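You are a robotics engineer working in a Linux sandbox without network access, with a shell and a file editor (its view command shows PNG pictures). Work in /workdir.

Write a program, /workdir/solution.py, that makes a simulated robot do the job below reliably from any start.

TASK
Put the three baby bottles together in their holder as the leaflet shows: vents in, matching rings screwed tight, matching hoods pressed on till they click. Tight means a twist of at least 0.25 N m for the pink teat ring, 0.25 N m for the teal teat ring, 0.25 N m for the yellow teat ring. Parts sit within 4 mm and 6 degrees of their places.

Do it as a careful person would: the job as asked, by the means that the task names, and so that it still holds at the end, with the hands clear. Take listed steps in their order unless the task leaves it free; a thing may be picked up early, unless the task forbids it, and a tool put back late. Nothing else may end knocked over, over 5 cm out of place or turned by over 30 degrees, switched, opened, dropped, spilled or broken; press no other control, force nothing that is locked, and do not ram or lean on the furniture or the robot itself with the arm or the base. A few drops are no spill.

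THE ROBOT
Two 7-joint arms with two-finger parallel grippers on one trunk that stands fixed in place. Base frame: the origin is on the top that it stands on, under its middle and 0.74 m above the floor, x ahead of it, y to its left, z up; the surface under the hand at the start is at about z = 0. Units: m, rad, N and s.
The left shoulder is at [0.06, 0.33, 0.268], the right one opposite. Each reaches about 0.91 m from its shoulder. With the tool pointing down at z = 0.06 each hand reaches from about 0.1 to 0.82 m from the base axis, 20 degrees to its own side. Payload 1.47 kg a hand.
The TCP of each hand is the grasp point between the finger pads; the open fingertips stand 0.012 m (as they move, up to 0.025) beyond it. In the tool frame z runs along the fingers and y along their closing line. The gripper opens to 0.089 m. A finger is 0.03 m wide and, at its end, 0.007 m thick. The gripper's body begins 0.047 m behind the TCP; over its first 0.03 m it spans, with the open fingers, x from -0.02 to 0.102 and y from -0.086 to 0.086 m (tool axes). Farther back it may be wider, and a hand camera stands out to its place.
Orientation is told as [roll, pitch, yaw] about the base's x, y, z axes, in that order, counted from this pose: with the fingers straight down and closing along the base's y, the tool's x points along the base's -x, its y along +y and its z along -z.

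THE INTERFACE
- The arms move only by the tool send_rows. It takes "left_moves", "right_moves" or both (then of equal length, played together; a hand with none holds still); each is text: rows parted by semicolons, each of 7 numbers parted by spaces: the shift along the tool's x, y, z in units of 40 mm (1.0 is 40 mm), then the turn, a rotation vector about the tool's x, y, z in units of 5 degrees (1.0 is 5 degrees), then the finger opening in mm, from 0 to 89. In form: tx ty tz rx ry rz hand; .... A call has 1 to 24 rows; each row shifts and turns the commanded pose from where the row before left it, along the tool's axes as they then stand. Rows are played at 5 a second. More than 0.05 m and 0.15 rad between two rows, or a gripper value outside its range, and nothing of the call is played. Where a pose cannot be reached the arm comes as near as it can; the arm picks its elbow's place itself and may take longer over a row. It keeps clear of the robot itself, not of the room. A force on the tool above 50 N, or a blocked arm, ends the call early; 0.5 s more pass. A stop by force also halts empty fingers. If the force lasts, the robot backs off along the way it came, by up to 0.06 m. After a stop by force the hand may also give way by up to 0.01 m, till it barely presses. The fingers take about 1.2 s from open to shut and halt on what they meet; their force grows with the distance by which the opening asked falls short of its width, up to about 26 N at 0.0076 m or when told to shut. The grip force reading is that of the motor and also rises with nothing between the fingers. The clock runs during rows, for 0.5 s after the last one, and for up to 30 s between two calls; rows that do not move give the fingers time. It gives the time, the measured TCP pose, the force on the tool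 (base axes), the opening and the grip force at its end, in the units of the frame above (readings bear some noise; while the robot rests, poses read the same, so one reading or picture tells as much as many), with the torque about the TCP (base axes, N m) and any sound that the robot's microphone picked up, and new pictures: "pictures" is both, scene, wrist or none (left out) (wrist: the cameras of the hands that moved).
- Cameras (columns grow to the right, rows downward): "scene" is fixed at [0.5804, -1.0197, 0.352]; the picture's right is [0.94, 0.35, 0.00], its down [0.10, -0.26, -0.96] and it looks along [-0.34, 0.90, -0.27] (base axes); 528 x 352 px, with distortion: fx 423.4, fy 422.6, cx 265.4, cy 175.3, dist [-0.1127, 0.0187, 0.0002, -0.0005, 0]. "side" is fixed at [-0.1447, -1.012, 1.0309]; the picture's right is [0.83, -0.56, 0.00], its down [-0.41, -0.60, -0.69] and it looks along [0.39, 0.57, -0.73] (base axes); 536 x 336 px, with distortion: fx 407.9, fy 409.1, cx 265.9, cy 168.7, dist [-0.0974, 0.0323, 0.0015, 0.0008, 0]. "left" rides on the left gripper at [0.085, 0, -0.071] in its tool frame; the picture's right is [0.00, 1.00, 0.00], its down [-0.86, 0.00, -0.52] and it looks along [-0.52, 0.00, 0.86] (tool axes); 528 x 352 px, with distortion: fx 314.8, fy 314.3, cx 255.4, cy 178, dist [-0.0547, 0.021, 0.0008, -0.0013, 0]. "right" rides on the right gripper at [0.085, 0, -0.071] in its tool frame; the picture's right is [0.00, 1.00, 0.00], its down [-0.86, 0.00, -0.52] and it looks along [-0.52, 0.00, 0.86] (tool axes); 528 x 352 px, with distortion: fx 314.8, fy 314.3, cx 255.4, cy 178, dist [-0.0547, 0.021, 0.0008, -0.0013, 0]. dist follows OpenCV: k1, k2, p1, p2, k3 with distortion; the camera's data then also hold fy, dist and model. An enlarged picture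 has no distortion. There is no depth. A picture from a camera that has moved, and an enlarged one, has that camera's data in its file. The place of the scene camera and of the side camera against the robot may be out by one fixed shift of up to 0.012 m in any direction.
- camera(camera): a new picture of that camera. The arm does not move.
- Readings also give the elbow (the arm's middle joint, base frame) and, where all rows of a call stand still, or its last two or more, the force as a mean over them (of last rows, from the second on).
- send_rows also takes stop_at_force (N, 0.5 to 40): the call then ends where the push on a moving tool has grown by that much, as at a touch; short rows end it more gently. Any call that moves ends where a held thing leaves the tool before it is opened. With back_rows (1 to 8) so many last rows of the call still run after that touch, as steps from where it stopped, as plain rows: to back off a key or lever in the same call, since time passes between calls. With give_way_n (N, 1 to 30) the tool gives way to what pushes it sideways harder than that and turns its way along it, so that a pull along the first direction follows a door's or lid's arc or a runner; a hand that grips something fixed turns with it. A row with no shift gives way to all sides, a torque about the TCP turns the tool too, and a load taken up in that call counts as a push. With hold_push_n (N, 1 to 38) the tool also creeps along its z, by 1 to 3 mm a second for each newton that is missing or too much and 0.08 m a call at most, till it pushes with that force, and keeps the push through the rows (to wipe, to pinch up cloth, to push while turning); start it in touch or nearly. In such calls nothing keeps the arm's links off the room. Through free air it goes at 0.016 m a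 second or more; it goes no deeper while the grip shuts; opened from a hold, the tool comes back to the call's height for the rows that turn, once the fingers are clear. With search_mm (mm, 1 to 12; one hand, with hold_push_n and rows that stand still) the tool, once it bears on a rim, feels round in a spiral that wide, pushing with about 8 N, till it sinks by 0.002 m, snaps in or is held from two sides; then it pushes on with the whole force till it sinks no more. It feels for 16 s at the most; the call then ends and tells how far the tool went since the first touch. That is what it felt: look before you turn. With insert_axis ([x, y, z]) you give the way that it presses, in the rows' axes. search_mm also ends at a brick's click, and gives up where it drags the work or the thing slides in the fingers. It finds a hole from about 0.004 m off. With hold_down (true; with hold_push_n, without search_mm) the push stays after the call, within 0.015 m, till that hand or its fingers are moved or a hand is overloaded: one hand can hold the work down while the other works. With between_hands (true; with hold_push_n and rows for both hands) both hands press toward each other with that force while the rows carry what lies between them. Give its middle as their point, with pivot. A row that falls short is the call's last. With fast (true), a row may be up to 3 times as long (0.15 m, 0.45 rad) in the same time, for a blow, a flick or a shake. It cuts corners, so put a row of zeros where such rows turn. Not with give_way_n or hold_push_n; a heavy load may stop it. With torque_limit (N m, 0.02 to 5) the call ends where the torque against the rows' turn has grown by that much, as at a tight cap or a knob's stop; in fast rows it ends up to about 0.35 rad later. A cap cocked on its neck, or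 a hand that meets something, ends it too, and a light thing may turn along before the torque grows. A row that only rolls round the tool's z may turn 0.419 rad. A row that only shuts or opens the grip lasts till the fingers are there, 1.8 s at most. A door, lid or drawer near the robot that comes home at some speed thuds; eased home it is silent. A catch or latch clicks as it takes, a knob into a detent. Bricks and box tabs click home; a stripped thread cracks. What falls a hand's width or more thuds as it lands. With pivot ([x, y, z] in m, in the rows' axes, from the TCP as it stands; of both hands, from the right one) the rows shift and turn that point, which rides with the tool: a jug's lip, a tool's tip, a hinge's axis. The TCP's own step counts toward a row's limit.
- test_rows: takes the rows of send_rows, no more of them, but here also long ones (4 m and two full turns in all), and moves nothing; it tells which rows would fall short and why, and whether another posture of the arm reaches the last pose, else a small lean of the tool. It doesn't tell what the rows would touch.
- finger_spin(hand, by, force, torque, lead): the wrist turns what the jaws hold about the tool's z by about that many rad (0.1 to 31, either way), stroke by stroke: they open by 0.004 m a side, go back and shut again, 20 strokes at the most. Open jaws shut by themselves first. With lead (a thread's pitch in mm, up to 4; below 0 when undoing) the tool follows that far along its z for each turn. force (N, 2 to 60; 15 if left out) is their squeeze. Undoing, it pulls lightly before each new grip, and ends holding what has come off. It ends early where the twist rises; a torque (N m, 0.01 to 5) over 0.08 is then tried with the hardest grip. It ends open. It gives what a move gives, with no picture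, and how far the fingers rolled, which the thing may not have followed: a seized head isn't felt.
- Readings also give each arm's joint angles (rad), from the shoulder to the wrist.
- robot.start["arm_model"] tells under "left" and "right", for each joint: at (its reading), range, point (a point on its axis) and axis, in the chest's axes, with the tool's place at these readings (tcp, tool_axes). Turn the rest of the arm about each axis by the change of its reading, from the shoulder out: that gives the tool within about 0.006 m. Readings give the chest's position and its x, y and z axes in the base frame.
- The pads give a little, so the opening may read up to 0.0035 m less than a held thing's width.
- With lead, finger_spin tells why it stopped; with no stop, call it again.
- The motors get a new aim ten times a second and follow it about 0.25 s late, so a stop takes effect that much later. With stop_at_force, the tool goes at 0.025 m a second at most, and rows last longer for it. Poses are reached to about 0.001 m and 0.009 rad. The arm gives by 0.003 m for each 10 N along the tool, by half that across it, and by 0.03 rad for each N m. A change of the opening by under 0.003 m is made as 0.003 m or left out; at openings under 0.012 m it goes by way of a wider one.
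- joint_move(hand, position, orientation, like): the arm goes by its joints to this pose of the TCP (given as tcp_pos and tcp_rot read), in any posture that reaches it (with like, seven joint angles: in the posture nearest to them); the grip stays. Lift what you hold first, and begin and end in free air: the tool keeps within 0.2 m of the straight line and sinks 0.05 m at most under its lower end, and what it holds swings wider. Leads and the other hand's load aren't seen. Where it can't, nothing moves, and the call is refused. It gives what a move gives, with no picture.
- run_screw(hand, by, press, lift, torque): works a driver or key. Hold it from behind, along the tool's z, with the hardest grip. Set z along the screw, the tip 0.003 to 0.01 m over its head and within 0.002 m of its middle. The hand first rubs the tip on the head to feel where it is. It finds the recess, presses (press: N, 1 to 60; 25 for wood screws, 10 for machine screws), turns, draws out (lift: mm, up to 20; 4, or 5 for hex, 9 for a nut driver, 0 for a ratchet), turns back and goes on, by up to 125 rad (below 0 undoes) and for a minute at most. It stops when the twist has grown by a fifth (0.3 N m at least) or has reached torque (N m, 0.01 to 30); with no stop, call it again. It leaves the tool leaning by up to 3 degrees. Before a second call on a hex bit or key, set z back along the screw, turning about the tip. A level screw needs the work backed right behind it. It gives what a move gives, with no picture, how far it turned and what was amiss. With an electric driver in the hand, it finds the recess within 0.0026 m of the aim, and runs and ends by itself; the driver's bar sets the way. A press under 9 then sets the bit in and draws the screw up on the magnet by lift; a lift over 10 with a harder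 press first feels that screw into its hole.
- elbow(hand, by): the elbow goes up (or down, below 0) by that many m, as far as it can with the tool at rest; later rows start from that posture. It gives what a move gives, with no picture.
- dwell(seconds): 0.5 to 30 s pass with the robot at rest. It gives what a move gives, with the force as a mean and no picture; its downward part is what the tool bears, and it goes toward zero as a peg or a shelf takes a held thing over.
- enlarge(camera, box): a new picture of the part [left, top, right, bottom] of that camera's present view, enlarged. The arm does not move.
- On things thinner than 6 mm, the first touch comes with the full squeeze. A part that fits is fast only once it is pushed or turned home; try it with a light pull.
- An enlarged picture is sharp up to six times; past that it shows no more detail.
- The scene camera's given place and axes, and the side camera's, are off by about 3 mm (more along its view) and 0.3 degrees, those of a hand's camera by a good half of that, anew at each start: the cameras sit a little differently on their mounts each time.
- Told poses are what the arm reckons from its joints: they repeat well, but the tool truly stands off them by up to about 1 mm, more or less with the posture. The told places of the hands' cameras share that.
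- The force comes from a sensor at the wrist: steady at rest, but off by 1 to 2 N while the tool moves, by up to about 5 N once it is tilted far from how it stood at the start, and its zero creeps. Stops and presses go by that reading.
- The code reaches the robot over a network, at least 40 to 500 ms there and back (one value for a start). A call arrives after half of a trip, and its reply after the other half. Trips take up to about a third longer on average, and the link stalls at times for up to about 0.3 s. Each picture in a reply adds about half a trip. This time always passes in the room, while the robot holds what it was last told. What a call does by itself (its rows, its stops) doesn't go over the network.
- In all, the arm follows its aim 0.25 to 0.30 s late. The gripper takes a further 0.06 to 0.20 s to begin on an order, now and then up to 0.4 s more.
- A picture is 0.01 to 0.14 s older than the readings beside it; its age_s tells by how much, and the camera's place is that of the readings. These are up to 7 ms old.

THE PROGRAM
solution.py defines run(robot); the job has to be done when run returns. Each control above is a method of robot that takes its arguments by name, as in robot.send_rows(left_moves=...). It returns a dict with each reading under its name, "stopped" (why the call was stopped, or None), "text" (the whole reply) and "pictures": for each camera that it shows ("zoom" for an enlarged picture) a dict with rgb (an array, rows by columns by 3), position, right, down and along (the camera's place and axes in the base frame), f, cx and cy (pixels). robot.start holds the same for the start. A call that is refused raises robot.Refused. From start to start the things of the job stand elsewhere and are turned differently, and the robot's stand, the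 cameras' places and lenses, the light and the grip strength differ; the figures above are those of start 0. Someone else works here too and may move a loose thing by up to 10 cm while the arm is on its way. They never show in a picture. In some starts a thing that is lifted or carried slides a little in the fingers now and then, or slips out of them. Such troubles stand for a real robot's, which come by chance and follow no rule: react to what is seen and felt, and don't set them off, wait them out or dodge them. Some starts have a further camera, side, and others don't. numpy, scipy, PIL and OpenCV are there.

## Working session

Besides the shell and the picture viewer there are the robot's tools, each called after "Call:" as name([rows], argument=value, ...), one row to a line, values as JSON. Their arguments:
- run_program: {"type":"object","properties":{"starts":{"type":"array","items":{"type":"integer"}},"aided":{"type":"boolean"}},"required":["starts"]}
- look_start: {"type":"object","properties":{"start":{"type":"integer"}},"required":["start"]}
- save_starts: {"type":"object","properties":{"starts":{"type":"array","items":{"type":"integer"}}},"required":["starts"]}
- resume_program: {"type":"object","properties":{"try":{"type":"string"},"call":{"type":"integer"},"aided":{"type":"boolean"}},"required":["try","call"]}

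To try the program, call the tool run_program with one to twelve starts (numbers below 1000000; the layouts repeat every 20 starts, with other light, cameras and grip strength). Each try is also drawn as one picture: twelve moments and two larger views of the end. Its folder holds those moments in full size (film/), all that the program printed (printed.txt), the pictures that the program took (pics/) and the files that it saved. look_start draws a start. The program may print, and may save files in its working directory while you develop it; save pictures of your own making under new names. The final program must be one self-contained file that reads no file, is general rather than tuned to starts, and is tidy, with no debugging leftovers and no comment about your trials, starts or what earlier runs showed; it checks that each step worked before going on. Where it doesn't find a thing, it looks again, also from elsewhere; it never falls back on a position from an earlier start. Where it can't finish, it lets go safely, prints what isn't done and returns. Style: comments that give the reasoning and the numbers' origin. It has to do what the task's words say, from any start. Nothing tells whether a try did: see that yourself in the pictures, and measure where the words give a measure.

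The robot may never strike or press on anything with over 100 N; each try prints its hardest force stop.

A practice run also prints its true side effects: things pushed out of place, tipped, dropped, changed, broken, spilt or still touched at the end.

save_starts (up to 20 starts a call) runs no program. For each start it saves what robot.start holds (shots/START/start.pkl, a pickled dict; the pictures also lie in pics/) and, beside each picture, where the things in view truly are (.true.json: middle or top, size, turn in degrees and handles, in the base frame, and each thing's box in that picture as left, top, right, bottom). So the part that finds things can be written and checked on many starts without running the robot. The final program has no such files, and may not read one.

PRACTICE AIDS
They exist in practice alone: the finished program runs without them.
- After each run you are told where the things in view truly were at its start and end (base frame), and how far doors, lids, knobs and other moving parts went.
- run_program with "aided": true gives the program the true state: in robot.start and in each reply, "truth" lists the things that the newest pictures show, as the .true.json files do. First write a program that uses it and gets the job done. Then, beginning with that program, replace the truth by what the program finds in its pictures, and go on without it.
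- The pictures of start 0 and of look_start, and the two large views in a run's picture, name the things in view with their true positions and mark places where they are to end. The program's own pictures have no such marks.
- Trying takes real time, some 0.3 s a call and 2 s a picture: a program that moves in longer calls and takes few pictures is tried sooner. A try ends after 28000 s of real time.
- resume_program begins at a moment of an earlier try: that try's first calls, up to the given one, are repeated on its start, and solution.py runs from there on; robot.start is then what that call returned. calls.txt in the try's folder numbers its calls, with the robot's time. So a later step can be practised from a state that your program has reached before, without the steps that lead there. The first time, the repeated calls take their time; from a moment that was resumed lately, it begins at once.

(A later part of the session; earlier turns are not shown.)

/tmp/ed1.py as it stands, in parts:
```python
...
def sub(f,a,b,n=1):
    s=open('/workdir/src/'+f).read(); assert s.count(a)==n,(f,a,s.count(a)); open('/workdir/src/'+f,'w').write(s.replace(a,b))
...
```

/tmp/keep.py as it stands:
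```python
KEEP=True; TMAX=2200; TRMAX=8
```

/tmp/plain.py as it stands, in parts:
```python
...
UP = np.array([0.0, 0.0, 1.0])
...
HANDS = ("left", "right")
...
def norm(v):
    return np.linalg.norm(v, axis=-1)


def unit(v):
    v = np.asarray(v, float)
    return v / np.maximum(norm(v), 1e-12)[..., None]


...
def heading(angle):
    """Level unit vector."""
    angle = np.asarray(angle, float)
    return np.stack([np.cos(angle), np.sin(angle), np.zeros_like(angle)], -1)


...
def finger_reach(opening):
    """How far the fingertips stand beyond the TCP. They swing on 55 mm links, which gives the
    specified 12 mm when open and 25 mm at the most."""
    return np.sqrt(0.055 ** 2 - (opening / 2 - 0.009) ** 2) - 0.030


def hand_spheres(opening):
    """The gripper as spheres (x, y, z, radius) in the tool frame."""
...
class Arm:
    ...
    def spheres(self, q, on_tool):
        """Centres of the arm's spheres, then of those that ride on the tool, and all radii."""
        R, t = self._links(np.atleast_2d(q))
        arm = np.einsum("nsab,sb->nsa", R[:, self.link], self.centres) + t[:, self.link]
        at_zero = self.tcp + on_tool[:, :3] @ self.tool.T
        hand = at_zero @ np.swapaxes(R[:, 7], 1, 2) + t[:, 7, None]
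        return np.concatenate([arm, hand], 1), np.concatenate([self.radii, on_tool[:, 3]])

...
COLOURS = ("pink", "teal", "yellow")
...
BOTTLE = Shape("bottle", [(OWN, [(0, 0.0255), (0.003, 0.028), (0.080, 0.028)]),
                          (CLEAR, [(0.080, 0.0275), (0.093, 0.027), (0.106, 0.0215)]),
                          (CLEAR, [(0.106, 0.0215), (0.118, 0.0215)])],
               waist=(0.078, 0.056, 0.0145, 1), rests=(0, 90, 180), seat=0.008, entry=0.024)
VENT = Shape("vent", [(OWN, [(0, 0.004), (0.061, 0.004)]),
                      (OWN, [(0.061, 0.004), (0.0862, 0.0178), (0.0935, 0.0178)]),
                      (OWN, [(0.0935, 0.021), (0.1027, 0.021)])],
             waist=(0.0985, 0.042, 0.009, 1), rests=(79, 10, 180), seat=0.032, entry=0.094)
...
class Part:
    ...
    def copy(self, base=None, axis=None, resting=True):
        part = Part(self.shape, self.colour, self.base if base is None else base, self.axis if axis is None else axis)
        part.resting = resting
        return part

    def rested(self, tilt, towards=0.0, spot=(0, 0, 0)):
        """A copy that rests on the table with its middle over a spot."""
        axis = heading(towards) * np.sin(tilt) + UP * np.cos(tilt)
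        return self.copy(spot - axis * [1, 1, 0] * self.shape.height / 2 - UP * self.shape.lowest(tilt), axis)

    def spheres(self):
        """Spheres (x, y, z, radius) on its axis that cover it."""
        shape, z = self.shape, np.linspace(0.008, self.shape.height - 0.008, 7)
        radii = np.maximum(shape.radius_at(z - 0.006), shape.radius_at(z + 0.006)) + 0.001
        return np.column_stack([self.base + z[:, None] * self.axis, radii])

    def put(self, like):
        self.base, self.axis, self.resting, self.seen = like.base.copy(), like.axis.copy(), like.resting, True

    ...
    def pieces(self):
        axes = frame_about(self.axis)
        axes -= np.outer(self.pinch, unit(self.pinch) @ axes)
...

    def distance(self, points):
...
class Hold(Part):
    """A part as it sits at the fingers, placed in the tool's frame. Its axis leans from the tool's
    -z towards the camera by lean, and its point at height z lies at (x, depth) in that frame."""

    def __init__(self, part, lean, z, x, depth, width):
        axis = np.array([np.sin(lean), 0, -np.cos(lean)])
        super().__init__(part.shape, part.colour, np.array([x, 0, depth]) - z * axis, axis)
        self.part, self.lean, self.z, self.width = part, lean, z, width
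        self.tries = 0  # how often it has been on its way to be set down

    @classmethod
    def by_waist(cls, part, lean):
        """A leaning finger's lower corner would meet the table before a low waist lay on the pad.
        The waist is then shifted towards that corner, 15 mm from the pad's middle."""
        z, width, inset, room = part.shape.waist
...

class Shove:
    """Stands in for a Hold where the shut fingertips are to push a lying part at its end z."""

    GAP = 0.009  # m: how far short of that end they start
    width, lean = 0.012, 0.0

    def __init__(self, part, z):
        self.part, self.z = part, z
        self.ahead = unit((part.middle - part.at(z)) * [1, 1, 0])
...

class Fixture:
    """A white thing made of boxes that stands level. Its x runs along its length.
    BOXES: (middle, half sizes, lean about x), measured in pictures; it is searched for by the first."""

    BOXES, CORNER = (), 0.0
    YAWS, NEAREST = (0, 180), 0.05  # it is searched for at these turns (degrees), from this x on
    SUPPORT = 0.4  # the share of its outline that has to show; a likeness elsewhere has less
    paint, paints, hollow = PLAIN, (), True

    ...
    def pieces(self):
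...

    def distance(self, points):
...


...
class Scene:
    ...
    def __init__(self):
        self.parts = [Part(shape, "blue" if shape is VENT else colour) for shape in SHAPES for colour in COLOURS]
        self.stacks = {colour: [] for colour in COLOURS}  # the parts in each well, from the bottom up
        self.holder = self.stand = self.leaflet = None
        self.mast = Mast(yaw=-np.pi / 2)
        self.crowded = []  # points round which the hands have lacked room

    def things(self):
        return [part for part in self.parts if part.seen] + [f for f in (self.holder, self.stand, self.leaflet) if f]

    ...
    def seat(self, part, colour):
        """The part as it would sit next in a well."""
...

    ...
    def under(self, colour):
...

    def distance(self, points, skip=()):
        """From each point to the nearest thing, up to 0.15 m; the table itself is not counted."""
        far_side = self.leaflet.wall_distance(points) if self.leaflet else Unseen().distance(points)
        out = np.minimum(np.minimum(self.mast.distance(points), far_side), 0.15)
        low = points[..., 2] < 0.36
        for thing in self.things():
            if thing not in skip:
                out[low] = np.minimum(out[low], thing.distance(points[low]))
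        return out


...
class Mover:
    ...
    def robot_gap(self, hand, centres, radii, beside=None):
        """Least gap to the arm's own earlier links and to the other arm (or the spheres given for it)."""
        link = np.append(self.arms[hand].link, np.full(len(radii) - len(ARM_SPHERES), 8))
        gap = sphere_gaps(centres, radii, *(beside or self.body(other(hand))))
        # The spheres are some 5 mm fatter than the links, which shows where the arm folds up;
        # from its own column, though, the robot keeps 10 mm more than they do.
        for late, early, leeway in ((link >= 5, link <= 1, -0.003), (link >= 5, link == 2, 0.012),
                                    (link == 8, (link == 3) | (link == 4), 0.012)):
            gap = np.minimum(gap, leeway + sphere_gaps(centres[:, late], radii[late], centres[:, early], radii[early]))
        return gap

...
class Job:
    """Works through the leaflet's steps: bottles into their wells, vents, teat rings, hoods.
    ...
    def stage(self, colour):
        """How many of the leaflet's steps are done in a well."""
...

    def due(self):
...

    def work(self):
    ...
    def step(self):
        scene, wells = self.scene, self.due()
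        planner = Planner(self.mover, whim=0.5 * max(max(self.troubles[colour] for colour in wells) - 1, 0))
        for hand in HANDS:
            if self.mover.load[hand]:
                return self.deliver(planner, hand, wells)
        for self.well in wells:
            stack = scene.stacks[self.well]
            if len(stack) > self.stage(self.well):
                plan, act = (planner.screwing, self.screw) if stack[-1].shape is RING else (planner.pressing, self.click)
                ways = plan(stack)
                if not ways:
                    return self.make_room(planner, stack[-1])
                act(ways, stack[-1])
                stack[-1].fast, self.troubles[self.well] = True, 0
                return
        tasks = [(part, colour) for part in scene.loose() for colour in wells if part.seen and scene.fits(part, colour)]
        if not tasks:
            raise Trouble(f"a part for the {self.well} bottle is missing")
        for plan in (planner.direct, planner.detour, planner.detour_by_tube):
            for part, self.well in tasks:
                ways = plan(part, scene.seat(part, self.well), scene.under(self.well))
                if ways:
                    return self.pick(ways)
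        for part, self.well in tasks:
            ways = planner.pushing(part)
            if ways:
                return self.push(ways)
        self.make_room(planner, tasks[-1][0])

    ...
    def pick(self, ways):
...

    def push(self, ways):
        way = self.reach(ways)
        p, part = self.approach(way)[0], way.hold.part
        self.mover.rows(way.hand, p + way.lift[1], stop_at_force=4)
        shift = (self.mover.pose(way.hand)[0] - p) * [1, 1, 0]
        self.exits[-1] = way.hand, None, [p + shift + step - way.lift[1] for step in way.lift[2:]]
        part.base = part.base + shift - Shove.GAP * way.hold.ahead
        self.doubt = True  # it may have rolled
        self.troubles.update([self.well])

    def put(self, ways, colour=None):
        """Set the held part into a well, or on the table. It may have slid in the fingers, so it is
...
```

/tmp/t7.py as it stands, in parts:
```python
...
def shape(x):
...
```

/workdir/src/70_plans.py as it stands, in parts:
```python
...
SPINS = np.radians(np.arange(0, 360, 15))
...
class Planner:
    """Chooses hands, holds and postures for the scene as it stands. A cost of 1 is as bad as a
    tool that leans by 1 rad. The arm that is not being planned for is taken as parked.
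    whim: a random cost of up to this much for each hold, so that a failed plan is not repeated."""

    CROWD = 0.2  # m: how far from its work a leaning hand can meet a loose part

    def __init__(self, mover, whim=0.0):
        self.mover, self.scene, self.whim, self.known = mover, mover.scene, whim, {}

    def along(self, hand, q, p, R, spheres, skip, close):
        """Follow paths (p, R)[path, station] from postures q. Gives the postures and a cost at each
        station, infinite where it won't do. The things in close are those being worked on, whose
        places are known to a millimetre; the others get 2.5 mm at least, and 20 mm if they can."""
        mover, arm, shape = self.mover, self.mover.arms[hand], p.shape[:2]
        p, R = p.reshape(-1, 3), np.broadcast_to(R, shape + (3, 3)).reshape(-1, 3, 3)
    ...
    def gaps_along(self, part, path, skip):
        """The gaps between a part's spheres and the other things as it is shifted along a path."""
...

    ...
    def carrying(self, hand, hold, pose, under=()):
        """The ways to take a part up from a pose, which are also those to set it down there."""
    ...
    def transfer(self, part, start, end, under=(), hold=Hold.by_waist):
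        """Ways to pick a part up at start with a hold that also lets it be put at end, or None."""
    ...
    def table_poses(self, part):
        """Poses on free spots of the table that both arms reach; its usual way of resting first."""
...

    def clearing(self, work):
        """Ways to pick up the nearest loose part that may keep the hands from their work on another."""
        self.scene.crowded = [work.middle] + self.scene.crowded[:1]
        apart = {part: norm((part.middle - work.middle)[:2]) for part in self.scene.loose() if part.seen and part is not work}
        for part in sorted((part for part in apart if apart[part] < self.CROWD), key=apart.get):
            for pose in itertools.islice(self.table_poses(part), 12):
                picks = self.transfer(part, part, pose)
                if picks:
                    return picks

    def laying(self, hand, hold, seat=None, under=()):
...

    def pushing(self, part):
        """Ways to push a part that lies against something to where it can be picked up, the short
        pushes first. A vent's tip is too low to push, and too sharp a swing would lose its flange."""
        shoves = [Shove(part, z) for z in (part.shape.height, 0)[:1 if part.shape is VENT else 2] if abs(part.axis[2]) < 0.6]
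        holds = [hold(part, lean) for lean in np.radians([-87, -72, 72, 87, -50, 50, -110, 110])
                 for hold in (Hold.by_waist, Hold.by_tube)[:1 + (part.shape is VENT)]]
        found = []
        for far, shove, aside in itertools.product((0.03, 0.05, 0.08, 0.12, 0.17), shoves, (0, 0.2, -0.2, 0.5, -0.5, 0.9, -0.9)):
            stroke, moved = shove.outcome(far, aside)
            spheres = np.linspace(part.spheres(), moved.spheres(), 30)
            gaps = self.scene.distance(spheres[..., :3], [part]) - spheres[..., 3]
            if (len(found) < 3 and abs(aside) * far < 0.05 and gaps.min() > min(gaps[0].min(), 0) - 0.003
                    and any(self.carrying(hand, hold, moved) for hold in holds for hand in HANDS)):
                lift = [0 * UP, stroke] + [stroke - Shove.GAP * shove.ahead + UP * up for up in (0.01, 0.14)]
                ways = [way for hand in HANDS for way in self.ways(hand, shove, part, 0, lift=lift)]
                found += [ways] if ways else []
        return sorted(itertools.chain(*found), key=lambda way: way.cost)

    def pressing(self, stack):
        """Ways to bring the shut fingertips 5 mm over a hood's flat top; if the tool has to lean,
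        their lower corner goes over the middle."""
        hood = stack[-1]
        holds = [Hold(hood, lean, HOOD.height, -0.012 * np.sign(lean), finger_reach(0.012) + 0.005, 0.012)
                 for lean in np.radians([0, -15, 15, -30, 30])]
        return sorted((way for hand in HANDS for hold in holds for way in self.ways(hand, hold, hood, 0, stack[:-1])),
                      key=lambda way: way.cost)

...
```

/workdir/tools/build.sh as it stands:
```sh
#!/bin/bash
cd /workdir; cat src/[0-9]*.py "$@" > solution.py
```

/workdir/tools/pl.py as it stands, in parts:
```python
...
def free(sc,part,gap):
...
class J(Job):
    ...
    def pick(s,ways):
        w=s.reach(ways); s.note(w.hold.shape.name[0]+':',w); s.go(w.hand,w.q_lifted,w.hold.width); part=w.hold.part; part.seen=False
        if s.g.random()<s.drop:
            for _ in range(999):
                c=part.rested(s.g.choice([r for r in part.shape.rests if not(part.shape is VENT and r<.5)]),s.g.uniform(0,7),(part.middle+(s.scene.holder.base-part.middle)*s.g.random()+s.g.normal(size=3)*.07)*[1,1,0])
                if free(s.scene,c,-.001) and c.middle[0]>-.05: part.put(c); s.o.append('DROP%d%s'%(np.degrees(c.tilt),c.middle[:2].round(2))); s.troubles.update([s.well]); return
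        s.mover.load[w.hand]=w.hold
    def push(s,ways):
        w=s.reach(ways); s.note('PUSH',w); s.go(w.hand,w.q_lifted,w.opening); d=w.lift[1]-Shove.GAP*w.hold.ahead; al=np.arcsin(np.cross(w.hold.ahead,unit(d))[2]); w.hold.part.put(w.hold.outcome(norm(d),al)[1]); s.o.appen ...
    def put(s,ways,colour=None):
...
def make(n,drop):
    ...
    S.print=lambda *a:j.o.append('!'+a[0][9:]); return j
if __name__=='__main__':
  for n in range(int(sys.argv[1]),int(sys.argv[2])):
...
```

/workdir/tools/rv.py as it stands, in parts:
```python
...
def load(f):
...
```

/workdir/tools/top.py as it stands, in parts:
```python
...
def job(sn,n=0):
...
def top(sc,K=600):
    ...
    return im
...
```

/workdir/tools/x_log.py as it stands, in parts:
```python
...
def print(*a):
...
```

```bash
cd /workdir; cat > /tmp/u7.py <<'E'
import sys,glob; sys.path.insert(0,'/workdir/tools')
from top import *
j=make(11,0); arm=j.mover.arms['left']
q=np.array([-0.878, 0.401, -0.548, 3.086, -1.51, -1.306, -0.305]); c,r=arm.spheres(q,hand_spheres(.062)); c=c[0]
link=np.append(arm.link,np.full(len(r)-len(ARM_SPHERES),8))
G=norm(c[:,None]-c[None])-r[:,None]-r[None]
for a in range(4,9):
    print(a,['%d:%.3f'%(b,G[link==a][:,link==b].min()) for b in range(0,a-1)])
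E
python3 /tmp/u7.py
```

```text
4 ['0:0.158', '1:0.093', '2:0.036']
5 ['0:0.085', '1:0.066', '2:0.051', '3:0.106']
6 ['0:0.028', '1:0.031', '2:0.077', '3:0.151', '4:0.017']
7 ['0:0.077', '1:0.072', '2:0.099', '3:0.191', '4:0.072', '5:0.025']
8 ['0:0.083', '1:0.079', '2:0.103', '3:0.200', '4:0.085', '5:0.039', '6:-0.032']
```

```bash
cd /workdir; python3 - <<'E'
import sys; sys.path.insert(0,'/tmp')
from ed1 import sub
s=open('/workdir/src/30_things.py').read()
a=s.index('class Shove:'); b=s.index('class Fixture:')
open('/workdir/src/30_things.py','w').write(s[:a]+s[b:])
sub('30_things.py','''    -z towards the camera by lean, and its point at height z lies at (x, depth) in that frame."""

    def __init__(self, part, lean, z, x, depth, width):
        axis = np.array([np.sin(lean), 0, -np.cos(lean)])
''','''    -z by lean, towards the camera or else askew of it, and its point at height z lies at (x, depth)
    in that frame."""

    def __init__(self, part, lean, z, x, depth, width, askew=0.0):
        axis = heading(askew) * np.sin(lean) - UP * np.cos(lean)
''')
s=open('/workdir/src/70_plans.py').read()
a=s.index('    def pushing(self'); b=s.index('    def pressing(self')
s=s[:a]+'''    def takeable(self, part, pose, most=np.inf):
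        """Could a lying part be picked up from a pose, at less than this cost?"""
        return any(way.cost < most for lean in np.radians([-87, -72, 72, 87, -50, 50, -110, 110]) for hand in HANDS
                   for hold in (Hold.by_waist, Hold.by_tube)[:1 + (part.shape is VENT)]
                   for way in self.carrying(hand, hold(part, lean), pose))

    def forestalling(self):
        """Ways to lay a vent aside early, if the bottles would bar the way to it from their wells."""
        scene, loose = self.scene, [part for part in self.scene.loose() if part.seen]
        scene.foreseen = [scene.seat(part, part.colour) for part in loose if part.shape is BOTTLE]
        barred = [part for part in loose if part.shape is VENT and not self.takeable(part, part, self.EASY)
                  and any(norm(part.middle - bottle.base) < 0.15 for bottle in scene.foreseen)]
        scene.foreseen = []
        for part, hold in itertools.product(barred, (Hold.by_waist, Hold.by_tube)):
            picks = self.aside(part, hold)
            if picks:
                return picks

    def pushing(self, part):
        """Ways to slide a part that lies against something out about along its length, with the
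        shut fingertips behind one end, 8 mm above its axis. A vent's tip is too low for that.
        The hand goes broadside or, through a narrow gap, edgeways."""
        ends = [(-1, part.shape.height + 0.026), (1, -0.026)][:1 if part.shape is VENT else 2]
        for far, (sense, z), aside in itertools.product((0.04, 0.07, 0.11, 0.16), ends if abs(part.axis[2]) < 0.6 else (),
                                                        (0, 0.1, -0.1, 0.2, -0.2)):
            shift = sense * far * heading(np.arctan2(part.axis[1], part.axis[0]) + aside)
            gaps = self.gaps_along(part, [0 * UP, shift], [part])
            if gaps.min() > min(gaps[0].min(), 0) - 0.003 and self.takeable(part, part.copy(part.base + shift)):
                stroke = shift * (1 + 0.01 / far)  # the fingers start 10 mm short of it
                lift = [0 * UP, stroke, shift + 0.01 * UP, shift + 0.12 * UP]
                ways = [way for hand in HANDS for lean in np.radians([72, 87, 110]) for askew in SPINS[::6]
                        for way in self.ways(hand, Hold(part, lean, z, 0, finger_reach(0.012) + 0.008, 0.012, askew),
                                             part, 0, lift=lift)]
                if ways:
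                    return sorted(ways, key=lambda way: way.cost)

'''+s[b:]
open('/workdir/src/70_plans.py','w').write(s)
sub('70_plans.py','''    def clearing(self, work):''','''    def aside(self, part, hold=Hold.by_waist):
        """Ways to pick a part up and lay it on any free spot."""
        picks = (self.transfer(part, part, pose, hold=hold) for pose in itertools.islice(self.table_poses(part), 12))
        return next(filter(None, picks), None)

    def clearing(self, work):''')
sub('70_plans.py','''            for pose in itertools.islice(self.table_poses(part), 12):
                picks = self.transfer(part, part, pose)
                if picks:
                    return picks
''','''            picks = self.aside(part)
            if picks:
                return picks
''')
sub('70_plans.py','''can meet a loose part
''','''can meet a loose part
    EASY = 2.5  # a way that costs more has next to no room somewhere
''')
sub('80_job.py','Shove.GAP * way.hold.ahead','0.01 * unit(shift)')
sub('80_job.py','''        for plan in (planner.direct, planner.detour, planner.detour_by_tube):
            for part, self.well in tasks:
                ways = plan(part, scene.seat(part, self.well), scene.under(self.well))
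                if ways:
                    return self.pick(ways)
''','''        ways = self.stage(self.well) == 0 and not any(self.troubles[colour] > 3 for colour in wells) and planner.forestalling()
        if ways:
            return self.pick(ways)
        for most, plan, (part, self.well) in itertools.product(
                (planner.EASY, np.inf), (planner.direct, planner.detour, planner.detour_by_tube), tasks):
            ways = plan(part, scene.seat(part, self.well), scene.under(self.well))
            if ways and ways[0].cost < most:
                return self.pick(ways)
''')
sub('50_motion.py','''        self.crowded = []  # points round which the hands have lacked room
''','''        self.crowded = []  # points round which the hands have lacked room
        self.foreseen = []  # parts as they will stand later, while a plan for then is tried
''')
sub('50_motion.py','''        for thing in self.things():
            if thing not in skip:''','''        for thing in self.things() + self.foreseen:
            if thing not in skip:''')
sub('50_motion.py','''        # from its own column, though, the robot keeps 10 mm more than they do.
        for late, early, leeway in ((link >= 5, link <= 1, -0.003), (link >= 5, link == 2, 0.012),
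                                    (link == 8, (link == 3) | (link == 4), 0.012)):''','''        # from its own column, though, the robot keeps the hand 10 mm and the wrist 25 mm further off.
        for late, early, leeway in ((link == 8, link <= 1, -0.003), ((link >= 5) & (link < 8), link <= 1, -0.018),
                                    (link >= 5, link == 2, 0.012), (link == 8, (link == 3) | (link == 4), 0.012)):''')
s=open('/workdir/tools/pl.py').read()
a=s.index('d=w.lift[1]-Shove'); b=s.index(" s.troubles.update([s.well])\n    def put")
s=s[:a]+"w.hold.part.base=w.hold.part.base+w.lift[-1]*[1,1,0]; s.o.append('(%.2f)'%norm(w.lift[-1][:2]));"+s[b:]
open('/workdir/tools/pl.py','w').write(s)
E
tools/build.sh; cp solution.py /tmp/plain.py; pkill -f t10.py; (OMP_NUM_THREADS=1 timeout 560 python3 /tmp/t8.py 034_start30/v001.pkl 032_start19/v001.pkl &  OMP_NUM_THREADS=1 timeout 560 python3 /tmp/t8.py 034_start31/v001.pkl 034_start43/v001.pkl; wait)
```

```text
034_start31/v001.pkl 66s b:L0/0.2 >L0/0.1 b:L-15/0.7 >L-15/0.2 b:L0/0.0 >L0/0.0 v:L-50/0.8 >L-50/0.9 v:L-50/1.0 >L-50/0.9 v:L-87/0.3 >TABLEL-87/0.7 v:R-72/0.6 >R-72/1.7 t:R0/0.1 >R0/0.1 S2.00 t:L0/0.1 >L0/0.1 S2.00 t:R0/0.1 >R0/0.1 S2.00 h:L0/0.1 >L0/0.1 h:L-15/0.3 >L-15/0.2 h:R0/0.1 >R0/0.1
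034_start43/v001.pkl 84s b:L0/0.0 >L0/0.0 b:L0/0.1 >L0/0.1 b:L0/0.0 >L0/0.0 v:L-72/0.7 >L-72/1.8 v:R-72/0.4 >R-72/1.7 v:R-110/0.6 >TABLER-110/0.5 v:R-72/0.5 >R-72/1.7 t:L0/0.3 >L0/0.0 S2.00 t:R0/0.1 >R0/0.1 S2.00 t:R-30/0.4 >R-30/0.4 S2.00 h:L0/0.1 >L0/0.1 h:R0/0.1 >R0/0.1 h:R-15/0.3 >R-15/0.2
034_start30/v001.pkl 98s v:R-110/2.2 >TABLER-110/1.9 b:R0/0.2 >R0/0.1 b:R0/0.1 >R0/0.1 b:R-15/0.3 >R-15/0.2 v:R-50/1.1 >R-50/0.9 v:L-60/0.6 >L-60/1.2 v:L-40/0.8 >L-40/0.7 t:R-30/0.5 >R-30/0.4 S2.00 t:R0/0.1 >R0/0.1 S2.00 t:L0/0.1 >L0/0.0 S1.75 h:R0/0.0 >R0/0.1 h:R0/0.4 >R0/0.1 h:R-40/1.1 >R-40/0.6
032_start19/v001.pkl 85s b:L0/0.1 >L0/0.1 b:L-15/0.2 >L-15/0.2 b:L0/0.0 >L0/0.0 v:L-40/0.9 >L-40/0.6 v:R-72/0.2 >TABLER-72/0.1 v:R-72/0.1 >R-72/1.7 PUSHL72/1.2 (0.04) v:L-87/1.2 >TABLEL-87/0.6 v:R-72/0.4 >R-72/1.8 t:R0/0.1 >R0/0.1 S2.00 t:R0/0.1 >R0/0.0 S2.00 t:L-15/0.2 >L-15/0.2 S1.75 h:R-15/0.8 >R-15/0.1 h:R0/0.4 >R0/0.1 h:R0/0.1 >R0/0.1
```

```bash
cd /workdir; cat > tools/pv.py <<'E'
"offline test with vents lying against things, bottles and vents only: pv.py first last"
import sys; sys.path.insert(0,'/workdir/tools')
from top import *
def crowd(j):
    sc,g=j.scene,j.g
    for v in sc.parts[3:6]: v.seen=False
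    for v in sc.parts[3:6]:
        while not v.seen:
            spot=np.array([g.uniform(.11,.56),g.uniform(-.17,.57),0]); h=g.uniform(0,7)
            if min(t.distance(spot[None]+.01*UP)[0] for t in sc.things() if t is not sc.stand)<.025: continue
            if norm(spot-sc.stand.base)>.2 and sc.distance(spot[None]+.01*UP)[0]>.06 and g.random()<.7: continue
            for k in range(150):
                c=v.rested(VENT.rests[0],h+g.normal()*k*.003,spot+heading(g.uniform(0,7))*k*.0002)
                if not free(sc,c,-.002) and sc.stand.distance(c.spheres()[:,:3]*[1,1,0]+.003*UP).min()<0: c.base=c.base+.004*UP
                if free(sc,c,-.002): v.put(c); break
def mk(n):
    j=make(n,0); crowd(j); j.due=lambda:[c for c in Job.due(j) if j.stage(c)<2]; j.PATIENCE=4; return j
if __name__=='__main__':
  for n in ([int(a) for a in sys.argv[2:]] if sys.argv[1]=='l' else range(int(sys.argv[1]),int(sys.argv[2]))):
    j=mk(n); t=time.process_time(); j.work(); ok=all(j.stage(c)==2 for c in COLOURS)
    if not ok: cv2.imwrite('/tmp/pv%d.png'%n,top(j.scene,420)[...,::-1])
    print(n,'OK' if ok else 'FAIL','%ds'%(time.process_time()-t),' '.join(o for o in j.o if not o.startswith(('b:','>L','>R')))[:260],flush=True)
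E
cp /tmp/plain.py /tmp/plain_a.py
OMP_NUM_THREADS=1 nohup python3 tools/pv.py 200 240 > /tmp/pv1.txt 2>&1 &
OMP_NUM_THREADS=1 nohup python3 tools/pv.py 240 280 > /tmp/pv2.txt 2>&1 &
sleep 2; tools/build.sh tools/x_log.py /tmp/keep.py
```

```text
(no output)
```

Call:
run_program(starts=[50,51,59], aided=true)

```text
start 50: the program ran to its end; ended at 1027 s after 629 calls; force stops 0; side effects: none; picture: runs/038_start50/film.png
truly, at the start (base frame, m): bottle holder middle [0.307, -0.135, 0.016], turned -92.0 degrees; pink bottle middle [0.161, 0.149, 0.059], turned 28.0 degrees; vent tube middle [0.299, 0.055, 0.013], turned -174.0 degrees; teal bottle middle [0.283, 0.306, 0.059], turned 6.0 degrees; vent tube middle [0.488, -0.034, 0.013], turned -80.0 degrees; yellow bottle middle [0.168, -0.188, 0.059], turned -180.0 degrees; vent tube middle [0.383, 0.012, 0.013], turned 92.0 degrees; pink teat ring middle [0.142, -0.437, 0.031], turned 159.0 degrees; pink bottle hood middle [0.368, -0.367, 0.026], turned 136.0 degrees; teal teat ring middle [0.567, -0.503, 0.031], turned 75.0 degrees; teal bottle hood middle [0.253, -0.481, 0.026], turned -127.0 degrees; yellow teat ring middle [0.433, -0.226, 0.031], turned 36.0 degrees; yellow bottle hood middle [0.193, -0.267, 0.026], turned -79.0 degrees; vent stand middle [0.416, 0.142, 0.052], turned -92.0 degrees; leaflet middle [0.672, -0.111, 0.133], turned -86.0 degrees
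truly, at the end (base frame, m): bottle holder middle [0.307, -0.135, 0.016], turned -92.0 degrees; pink bottle middle [0.311, -0.048, 0.067], turned 101.0 degrees; teal bottle middle [0.308, -0.134, 0.067], turned 6.0 degrees; vent tube middle [0.308, -0.134, 0.083], turned -61.0 degrees; yellow bottle middle [0.305, -0.22, 0.067], turned -180.0 degrees; vent tube middle [0.306, -0.22, 0.083], turned -91.0 degrees; pink teat ring middle [0.311, -0.048, 0.143], turned 75.0 degrees; pink bottle hood middle [0.311, -0.048, 0.155], turned -179.0 degrees; teal teat ring middle [0.308, -0.134, 0.143], turned -53.0 degrees; teal bottle hood middle [0.308, -0.134, 0.155], turned -38.0 degrees; yellow teat ring middle [0.305, -0.22, 0.143], turned -153.0 degrees; yellow bottle hood middle [0.305, -0.22, 0.155], turned 130.0 degrees
t=1027 cpu=157 calls=629 pics=104 All three bottles are put together.

start 51: the program ran to its end; ended at 1134 s after 632 calls; force stops 0; side effects: none; picture: runs/038_start51/film.png
truly, at the start (base frame, m): bottle holder middle [0.244, 0.009, 0.016], turned -22.0 degrees; pink bottle middle [0.288, 0.204, 0.059], turned 102.0 degrees; vent tube middle [0.473, 0.395, 0.013], turned -102.0 degrees; teal bottle middle [0.19, 0.385, 0.059], turned -153.0 degrees; vent tube middle [0.452, 0.194, 0.015], turned 112.0 degrees; yellow bottle middle [0.428, -0.014, 0.059], turned -178.0 degrees; vent tube middle [0.205, 0.267, 0.013], turned -29.0 degrees; pink teat ring middle [0.456, -0.452, 0.031], turned 113.0 degrees; pink bottle hood middle [0.392, -0.235, 0.026], turned -83.0 degrees; teal teat ring middle [0.249, -0.216, 0.031], turned -143.0 degrees; teal bottle hood middle [0.264, -0.334, 0.026], turned -142.0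 degrees; yellow teat ring middle [0.517, -0.332, 0.031], turned -154.0 degrees; yellow bottle hood middle [0.361, -0.383, 0.026], turned -89.0 degrees; vent stand middle [0.415, 0.25, 0.052], turned -90.0 degrees; leaflet middle [0.659, 0.066, 0.133], turned -94.0 degrees
truly, at the end (base frame, m): bottle holder middle [0.244, 0.009, 0.016], turned -22.0 degrees; pink bottle middle [0.164, 0.041, 0.067], turned 71.0 degrees; teal bottle middle [0.245, 0.009, 0.067], turned 131.0 degrees; vent tube middle [0.245, 0.009, 0.083], turned -137.0 degrees; yellow bottle middle [0.324, -0.022, 0.067], turned 167.0 degrees; vent tube middle [0.165, 0.041, 0.083], turned -155.0 degrees; pink teat ring middle [0.164, 0.041, 0.143], turned 45.0 degrees; pink bottle hood middle [0.164, 0.041, 0.155], turned -81.0 degrees; teal teat ring middle [0.245, 0.009, 0.143], turned -17.0 degrees; teal bottle hood middle [0.245, 0.009, 0.155], turned 128.0 degrees; yellow teat ring middle [0.324, -0.022, 0.143], turned 50.0 degrees; yellow bottle hood middle [0.324, -0.022, 0.155], turned -73.0 degrees
t=1134 cpu=131 calls=632 pics=104 All three bottles are put together.

start 59: the program ran to its end; ended at 1350 s after 785 calls; force stops 0; side effects: none; picture: runs/038_start59/film.png
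truly, at the start (base frame, m): bottle holder middle [0.321, -0.133, 0.016], turned -88.0 degrees; pink bottle middle [0.327, 0.181, 0.059], turned -150.0 degrees; vent tube middle [0.44, 0.298, 0.013], turned -92.0 degrees; teal bottle middle [0.241, 0.276, 0.059], turned 103.0 degrees; vent tube middle [0.287, 0.062, 0.013], turned -29.0 degrees; yellow bottle middle [0.465, -0.065, 0.059], turned -100.0 degrees; vent tube middle [0.174, 0.059, 0.013], turned 123.0 degrees; pink teat ring middle [0.417, -0.466, 0.031], turned 175.0 degrees; pink bottle hood middle [0.211, -0.339, 0.026], turned 110.0 degrees; teal teat ring middle [0.402, -0.329, 0.031], turned 105.0 degrees; teal bottle hood middle [0.272, -0.459, 0.026], turned -50.0 degrees; yellow teat ring middle [0.18, -0.188, 0.031], turned 59.0 degrees; yellow bottle hood middle [0.497, -0.279, 0.026], turned 150.0 degrees; vent stand middle [0.444, 0.176, 0.052], turned -82.0 degrees; leaflet middle [0.669, -0.201, 0.133], turned -92.0 degrees
truly, at the end (base frame, m): bottle holder middle [0.321, -0.133, 0.016], turned -88.0 degrees; pink bottle middle [0.319, -0.046, 0.067], turned 170.0 degrees; vent tube middle [0.325, -0.219, 0.083], turned -64.0 degrees; teal bottle middle [0.322, -0.133, 0.067], turned 61.0 degrees; vent tube middle [0.322, -0.133, 0.083], turned -63.0 degrees; yellow bottle middle [0.325, -0.219, 0.067], turned -115.0 degrees; vent tube middle [0.319, -0.046, 0.083], turned -100.0 degrees; pink teat ring middle [0.319, -0.046, 0.143], turned 63.0 degrees; pink bottle hood middle [0.319, -0.046, 0.155], turned 155.0 degrees; teal teat ring middle [0.322, -0.133, 0.143], turned -39.0 degrees; teal bottle hood middle [0.322, -0.133, 0.155], turned 25.0 degrees; yellow teat ring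 middle [0.325, -0.219, 0.143], turned -129.0 degrees; yellow bottle hood middle [0.325, -0.219, 0.155], turned -153.0 degrees
t=1350 cpu=229 calls=785 pics=156 the pink bottle has slipped out. | the yellow teat ring is not where it was. | All three bottles are put together.
```

```bash
cd /workdir; cat /tmp/pv1.txt /tmp/pv2.txt | grep -c .;  cat /tmp/pv1.txt /tmp/pv2.txt | grep -E "FAIL|PUSH|ROOM|!|rror"
```

```text
73
213 FAIL 153s v:L-30/1.6 v:R135/2.1 >TABLER135/1.4 v:R-50/0.7 ROOM(blue vent) !the blue vent can't be reached. ROOM(blue vent) !the blue vent can't be reached. ROOM(blue vent) !the blue vent can't be reached.
217 FAIL 82s v:L-50/0.5 v:L-50/1.5 ROOM(blue vent) !the blue vent can't be reached. ROOM(blue vent) !the blue vent can't be reached. ROOM(blue vent) !the blue vent can't be reached. ROOM(blue vent) !the blue vent can't be reached.
231 OK 32s v:L-50/0.6 v:R-87/0.9 PUSHL87/1.3 (0.04) v:R87/1.2 >TABLER87/0.3 v:R-50/1.0
232 FAIL 56s v:L-72/0.1 v:L-110/0.8 >TABLEL-110/0.5 v:L-50/0.7 ROOM(blue vent) !the blue vent can't be reached. ROOM(blue vent) !the blue vent can't be reached. ROOM(blue vent) !the blue vent can't be reached.
233 OK 47s v:L-50/0.9 v:L-40/1.0 PUSHL87/1.7 (0.04) v:R-72/1.6
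234 OK 108s v:L-40/0.8 v:L-50/1.1 PUSHR72/1.6 (0.04) v:L-72/1.9 >TABLEL-72/0.2 v:L-60/0.4
235 FAIL 119s v:R-87/0.4 ROOM(blue vent) !the blue vent can't be reached. ROOM(blue vent) !the blue vent can't be reached. ROOM(blue vent) !the blue vent can't be reached. ROOM(blue vent) !the blue vent can't be reached. ROOM(blue vent) !the blue vent can't be reached. ROOM
238 FAIL 512s v:L-50/0.5 v:L-50/1.8 ROOM(blue vent) !the blue vent can't be reached. ROOM(blue vent) !the blue vent can't be reached. ROOM(blue vent) !the blue vent can't be reached. ROOM(blue vent) !the blue vent can't be reached.
242 FAIL 89s v:L-87/0.7 v:R-72/0.6 >TABLER-72/0.5 v:L-40/0.7 ROOM(blue vent) !the blue vent can't be reached. ROOM(blue vent) !the blue vent can't be reached. ROOM(blue vent) !the blue vent can't be reached.
251 FAIL 139s v:L-50/1.2 v:L-72/0.1 >TABLEL-72/0.1 v:L-50/0.5 ROOM(blue vent) !the blue vent can't be reached. ROOM(blue vent) !the blue vent can't be reached. ROOM(blue vent) !the blue vent can't be reached.
253 FAIL 334s v:R-60/0.5 v:L-72/1.3 ROOM(blue vent) !the blue vent can't be reached. ROOM(blue vent) !the blue vent can't be reached. ROOM(blue vent) !the blue vent can't be reached. ROOM(blue vent) !the blue vent can't be reached.
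262 FAIL 304s v:L-50/0.9 v:L-40/0.8 ROOM(blue vent) !the blue vent can't be reached. ROOM(blue vent) !the blue vent can't be reached. ROOM(blue vent) !the blue vent can't be reached. ROOM(blue vent) !the blue vent can't be reached.
264 FAIL 67s v:L-110/0.5 >TABLEL-110/0.5 v:L-40/0.7 v:L-72/0.2 >TABLEL-72/0.1 v:L-40/0.9 ROOM(blue vent) !the blue vent can't be reached. ROOM(blue vent) !the blue vent can't be reached.
271 OK 31s v:L-50/0.8 v:L-50/1.1 PUSHL72/0.8 (0.04) v:L110/1.5 >TABLEL110/0.6 v:R-40/0.8
```

```bash
cd /workdir; python3 - <<'E'
import cv2,numpy as np,glob
fs=[213,217,232,235,238,242,251,253,262,264]
ims=[]
for n in fs:
    im=cv2.imread('/tmp/pv%d.png'%n)[20:360,20:430]; cv2.putText(im,str(n),(5,20),0,.7,(255,255,255),2); ims.append(im)
ims+= [ims[0]*0]*2
cv2.imwrite('out/top.png',np.vstack([np.hstack(ims[i:i+4]) for i in range(0,12,4)]))
E
```

```text
(no output)
```

View /workdir/out/top.png

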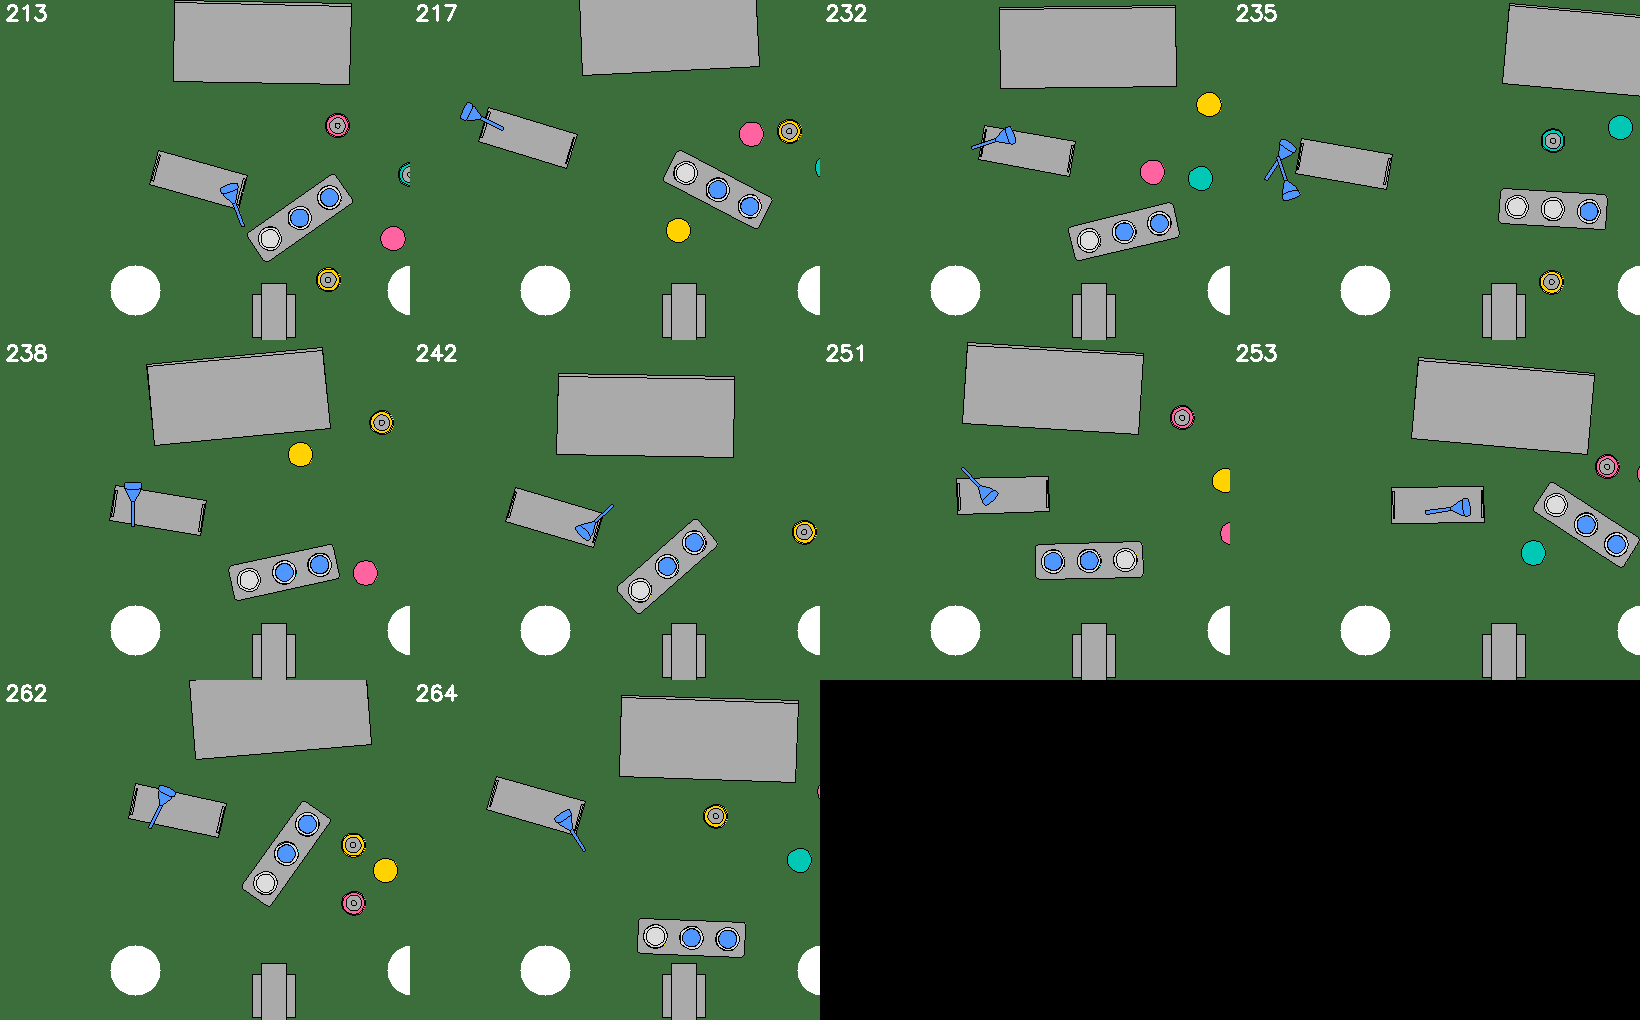

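```bash
cd /workdir; cat > /tmp/u8.py <<'E'
import sys,glob; sys.path.insert(0,'/workdir/tools')
from top import *
F={}
for f in sorted(glob.glob('/workdir/runs/03[0-4]_start*/v001.pkl')):
    F[int(f.split('start')[1].split('/')[0])%20]=f
K=1500; im=np.full((750,1800,3),(60,110,60),np.uint8)
for which,x0 in (('stand',450),('holder',1350)):
  px=lambda P:np.column_stack([x0+P[:,0]*K,375-P[:,1]*K])
  for look,P in (Stand if which=='stand' else Holder)().pieces(): cv2.polylines(im,[cv2.convexHull(px(P).astype(np.int32))],True,(255,255,255))
  for L,f in sorted(F.items()):
    sc=job(pickle.load(open(f,'rb'))['scene'],L).scene; st=getattr(sc,which)
    for v in sc.parts[3:6]:
        if st.distance(v.spheres()[:,:3]).min()>.07: continue
        for look,P in v.pieces(): cv2.polylines(im,[cv2.convexHull(px((P-st.base)@st.axes).astype(np.int32))],True,(120,200,255))
        cv2.putText(im,str(L),tuple(px(((v.at(.085)-st.base)@st.axes)[None])[0].astype(int).tolist()),0,.6,(255,255,0),2)
cv2.imwrite('/workdir/out/top.png',im[...,::-1]); print(len(F))
E
python3 /tmp/u8.py
```

```text
20
```

View /workdir/out/top.png

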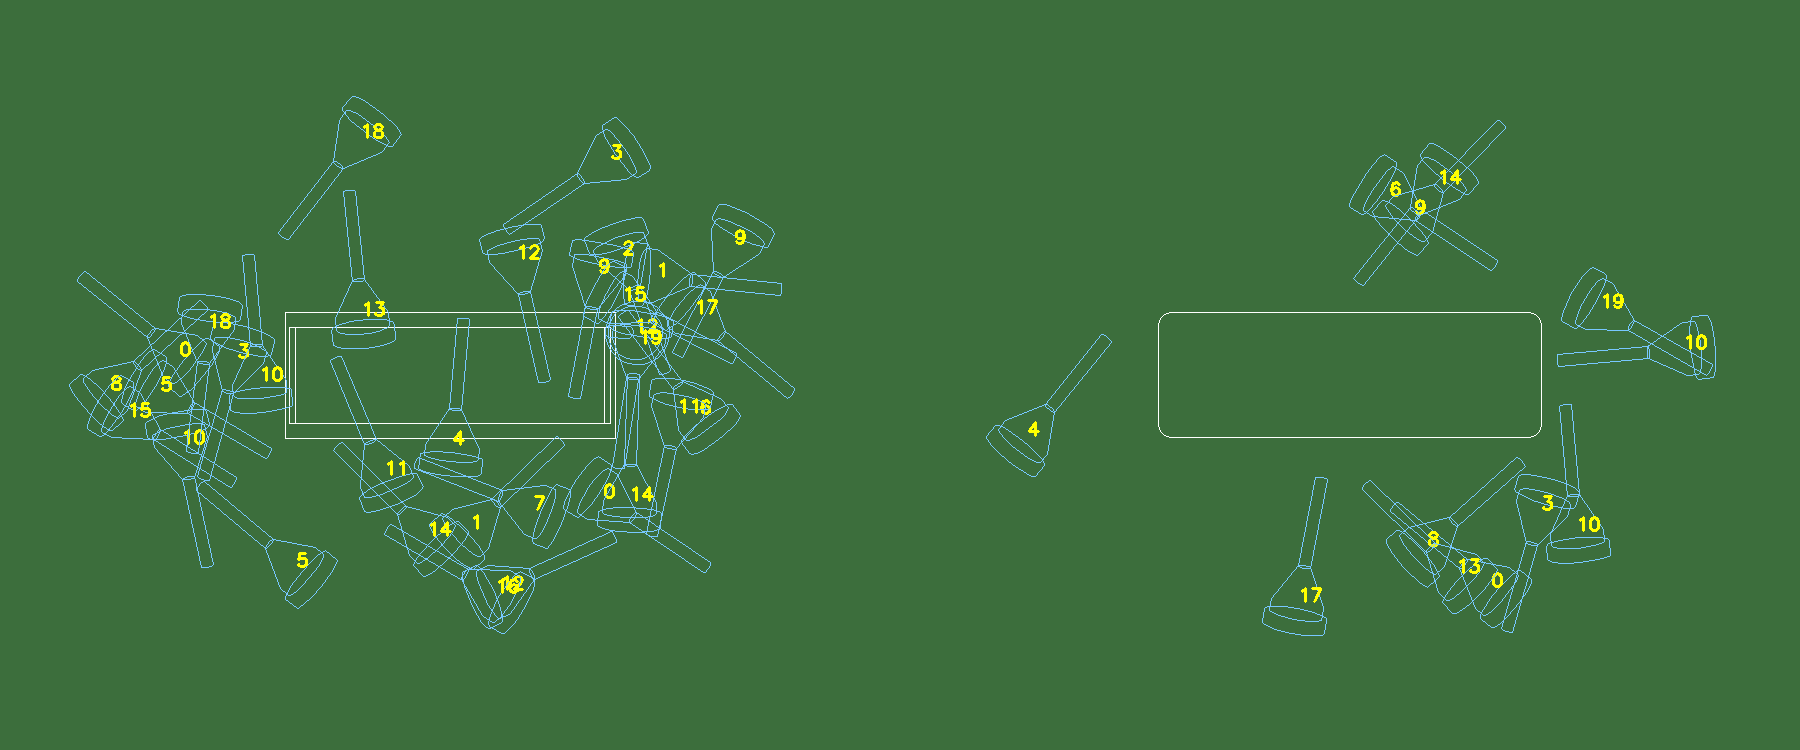

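```bash
cd /workdir; cat > /tmp/u9.py <<'E'
import sys,glob; sys.path.insert(0,'/workdir/tools')
from pv import *
for n in map(int,sys.argv[1:]):
  j=mk(n); sc=j.scene; P=Planner(j.mover); v=min(sc.parts[3:6],key=lambda v:norm(v.at(.09)-sc.stand.base))
  for p in sc.parts:
      if p is not v: p.seen=False
  out=[]
  for z in (.018,.026,.035,.045):
    for lean in (-150,-135,-120,-110,-87,87,110,120,135,150):
        l=np.radians(lean); across=.010*np.clip(4*(VENT.rests[0]-abs(l)),-1,1)
        for ins in (.005,.003):
          h=Hold(v,l,z,np.sign(l)*across,finger_reach(.008)-ins,.008)
          c=[w[0].cost for hand in HANDS for w in [P.carrying(hand,h,v)] if w]
          if c: out.append('z%.3f/%d/%.3f:%.1f'%(z,lean,ins,min(c))); break
  print(n,out)
  out=[]
  for far in (.04,.07):
    shift=-far*unit(v.axis*[1,1,0]); stroke=shift*(1+.01/far); lift = [0 * UP, stroke, shift + 0.01 * UP, shift + 0.12 * UP]
    for lean in (15,30,50):
      h=lambda a:Hold(v,np.radians(lean),VENT.height+.026-.01*(lean<40),0,finger_reach(.012)+.004,.012,a)
      for lf in (lift,[0*UP,stroke,-.04*unit(shift)+.02*UP,-.04*unit(shift)+.12*UP]):
        c=[w.cost for hand in HANDS for a in SPINS[::6] for w in P.ways(hand,h(a),v,0,lift=lf)[:1]]
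        if c: out.append('far%.2f/%d/%s:%.1f'%(far,lean,lf is lift,min(c)))
    out.append(P.takeable(v,v.copy(v.base+shift)))
  print('   push',out,flush=True)
E
(OMP_NUM_THREADS=1 timeout 560 python3 /tmp/u9.py 213 251 264 & OMP_NUM_THREADS=1 timeout 560 python3 /tmp/u9.py 238 262 253; wait)
```

```text
238 []
   push ['far0.04/50/False:1.5', False, True]
213 []
   push ['far0.04/15/False:2.3', 'far0.04/30/False:2.6', 'far0.04/50/False:2.0', False, 'far0.07/15/False:3.1', True]
262 ['z0.018/-110/0.003:2.3']
   push [True, True]
251 ['z0.018/-120/0.003:2.0', 'z0.018/-110/0.003:1.5', 'z0.018/110/0.003:1.6', 'z0.018/120/0.003:2.1', 'z0.018/135/0.003:2.7', 'z0.026/-120/0.005:2.1', 'z0.026/-110/0.005:1.8', 'z0.026/110/0.005:1.8', 'z0.026/120/0.005:2.1', 'z0.026/135/0.003:2.4', 'z0.035/-120/0.005:2.2', 'z0.035/120/0.005:2.2', 'z0.035/135/0.005:2.6']
   push ['far0.04/30/False:3.1', True, True]
253 []
   push [False, False]
264 ['z0.018/-120/0.003:1.4', 'z0.018/-110/0.003:1.0', 'z0.018/-87/0.005:0.8', 'z0.018/87/0.005:1.3', 'z0.018/110/0.005:1.5', 'z0.018/120/0.003:1.4', 'z0.018/135/0.005:1.9', 'z0.026/-120/0.005:2.2', 'z0.026/-87/0.005:1.3', 'z0.026/87/0.005:1.2', 'z0.026/110/0.003:2.2', 'z0.026/120/0.005:2.2', 'z0.026/135/0.005:1.9', 'z0.035/135/0.003:3.2']
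   push [True, True]
```

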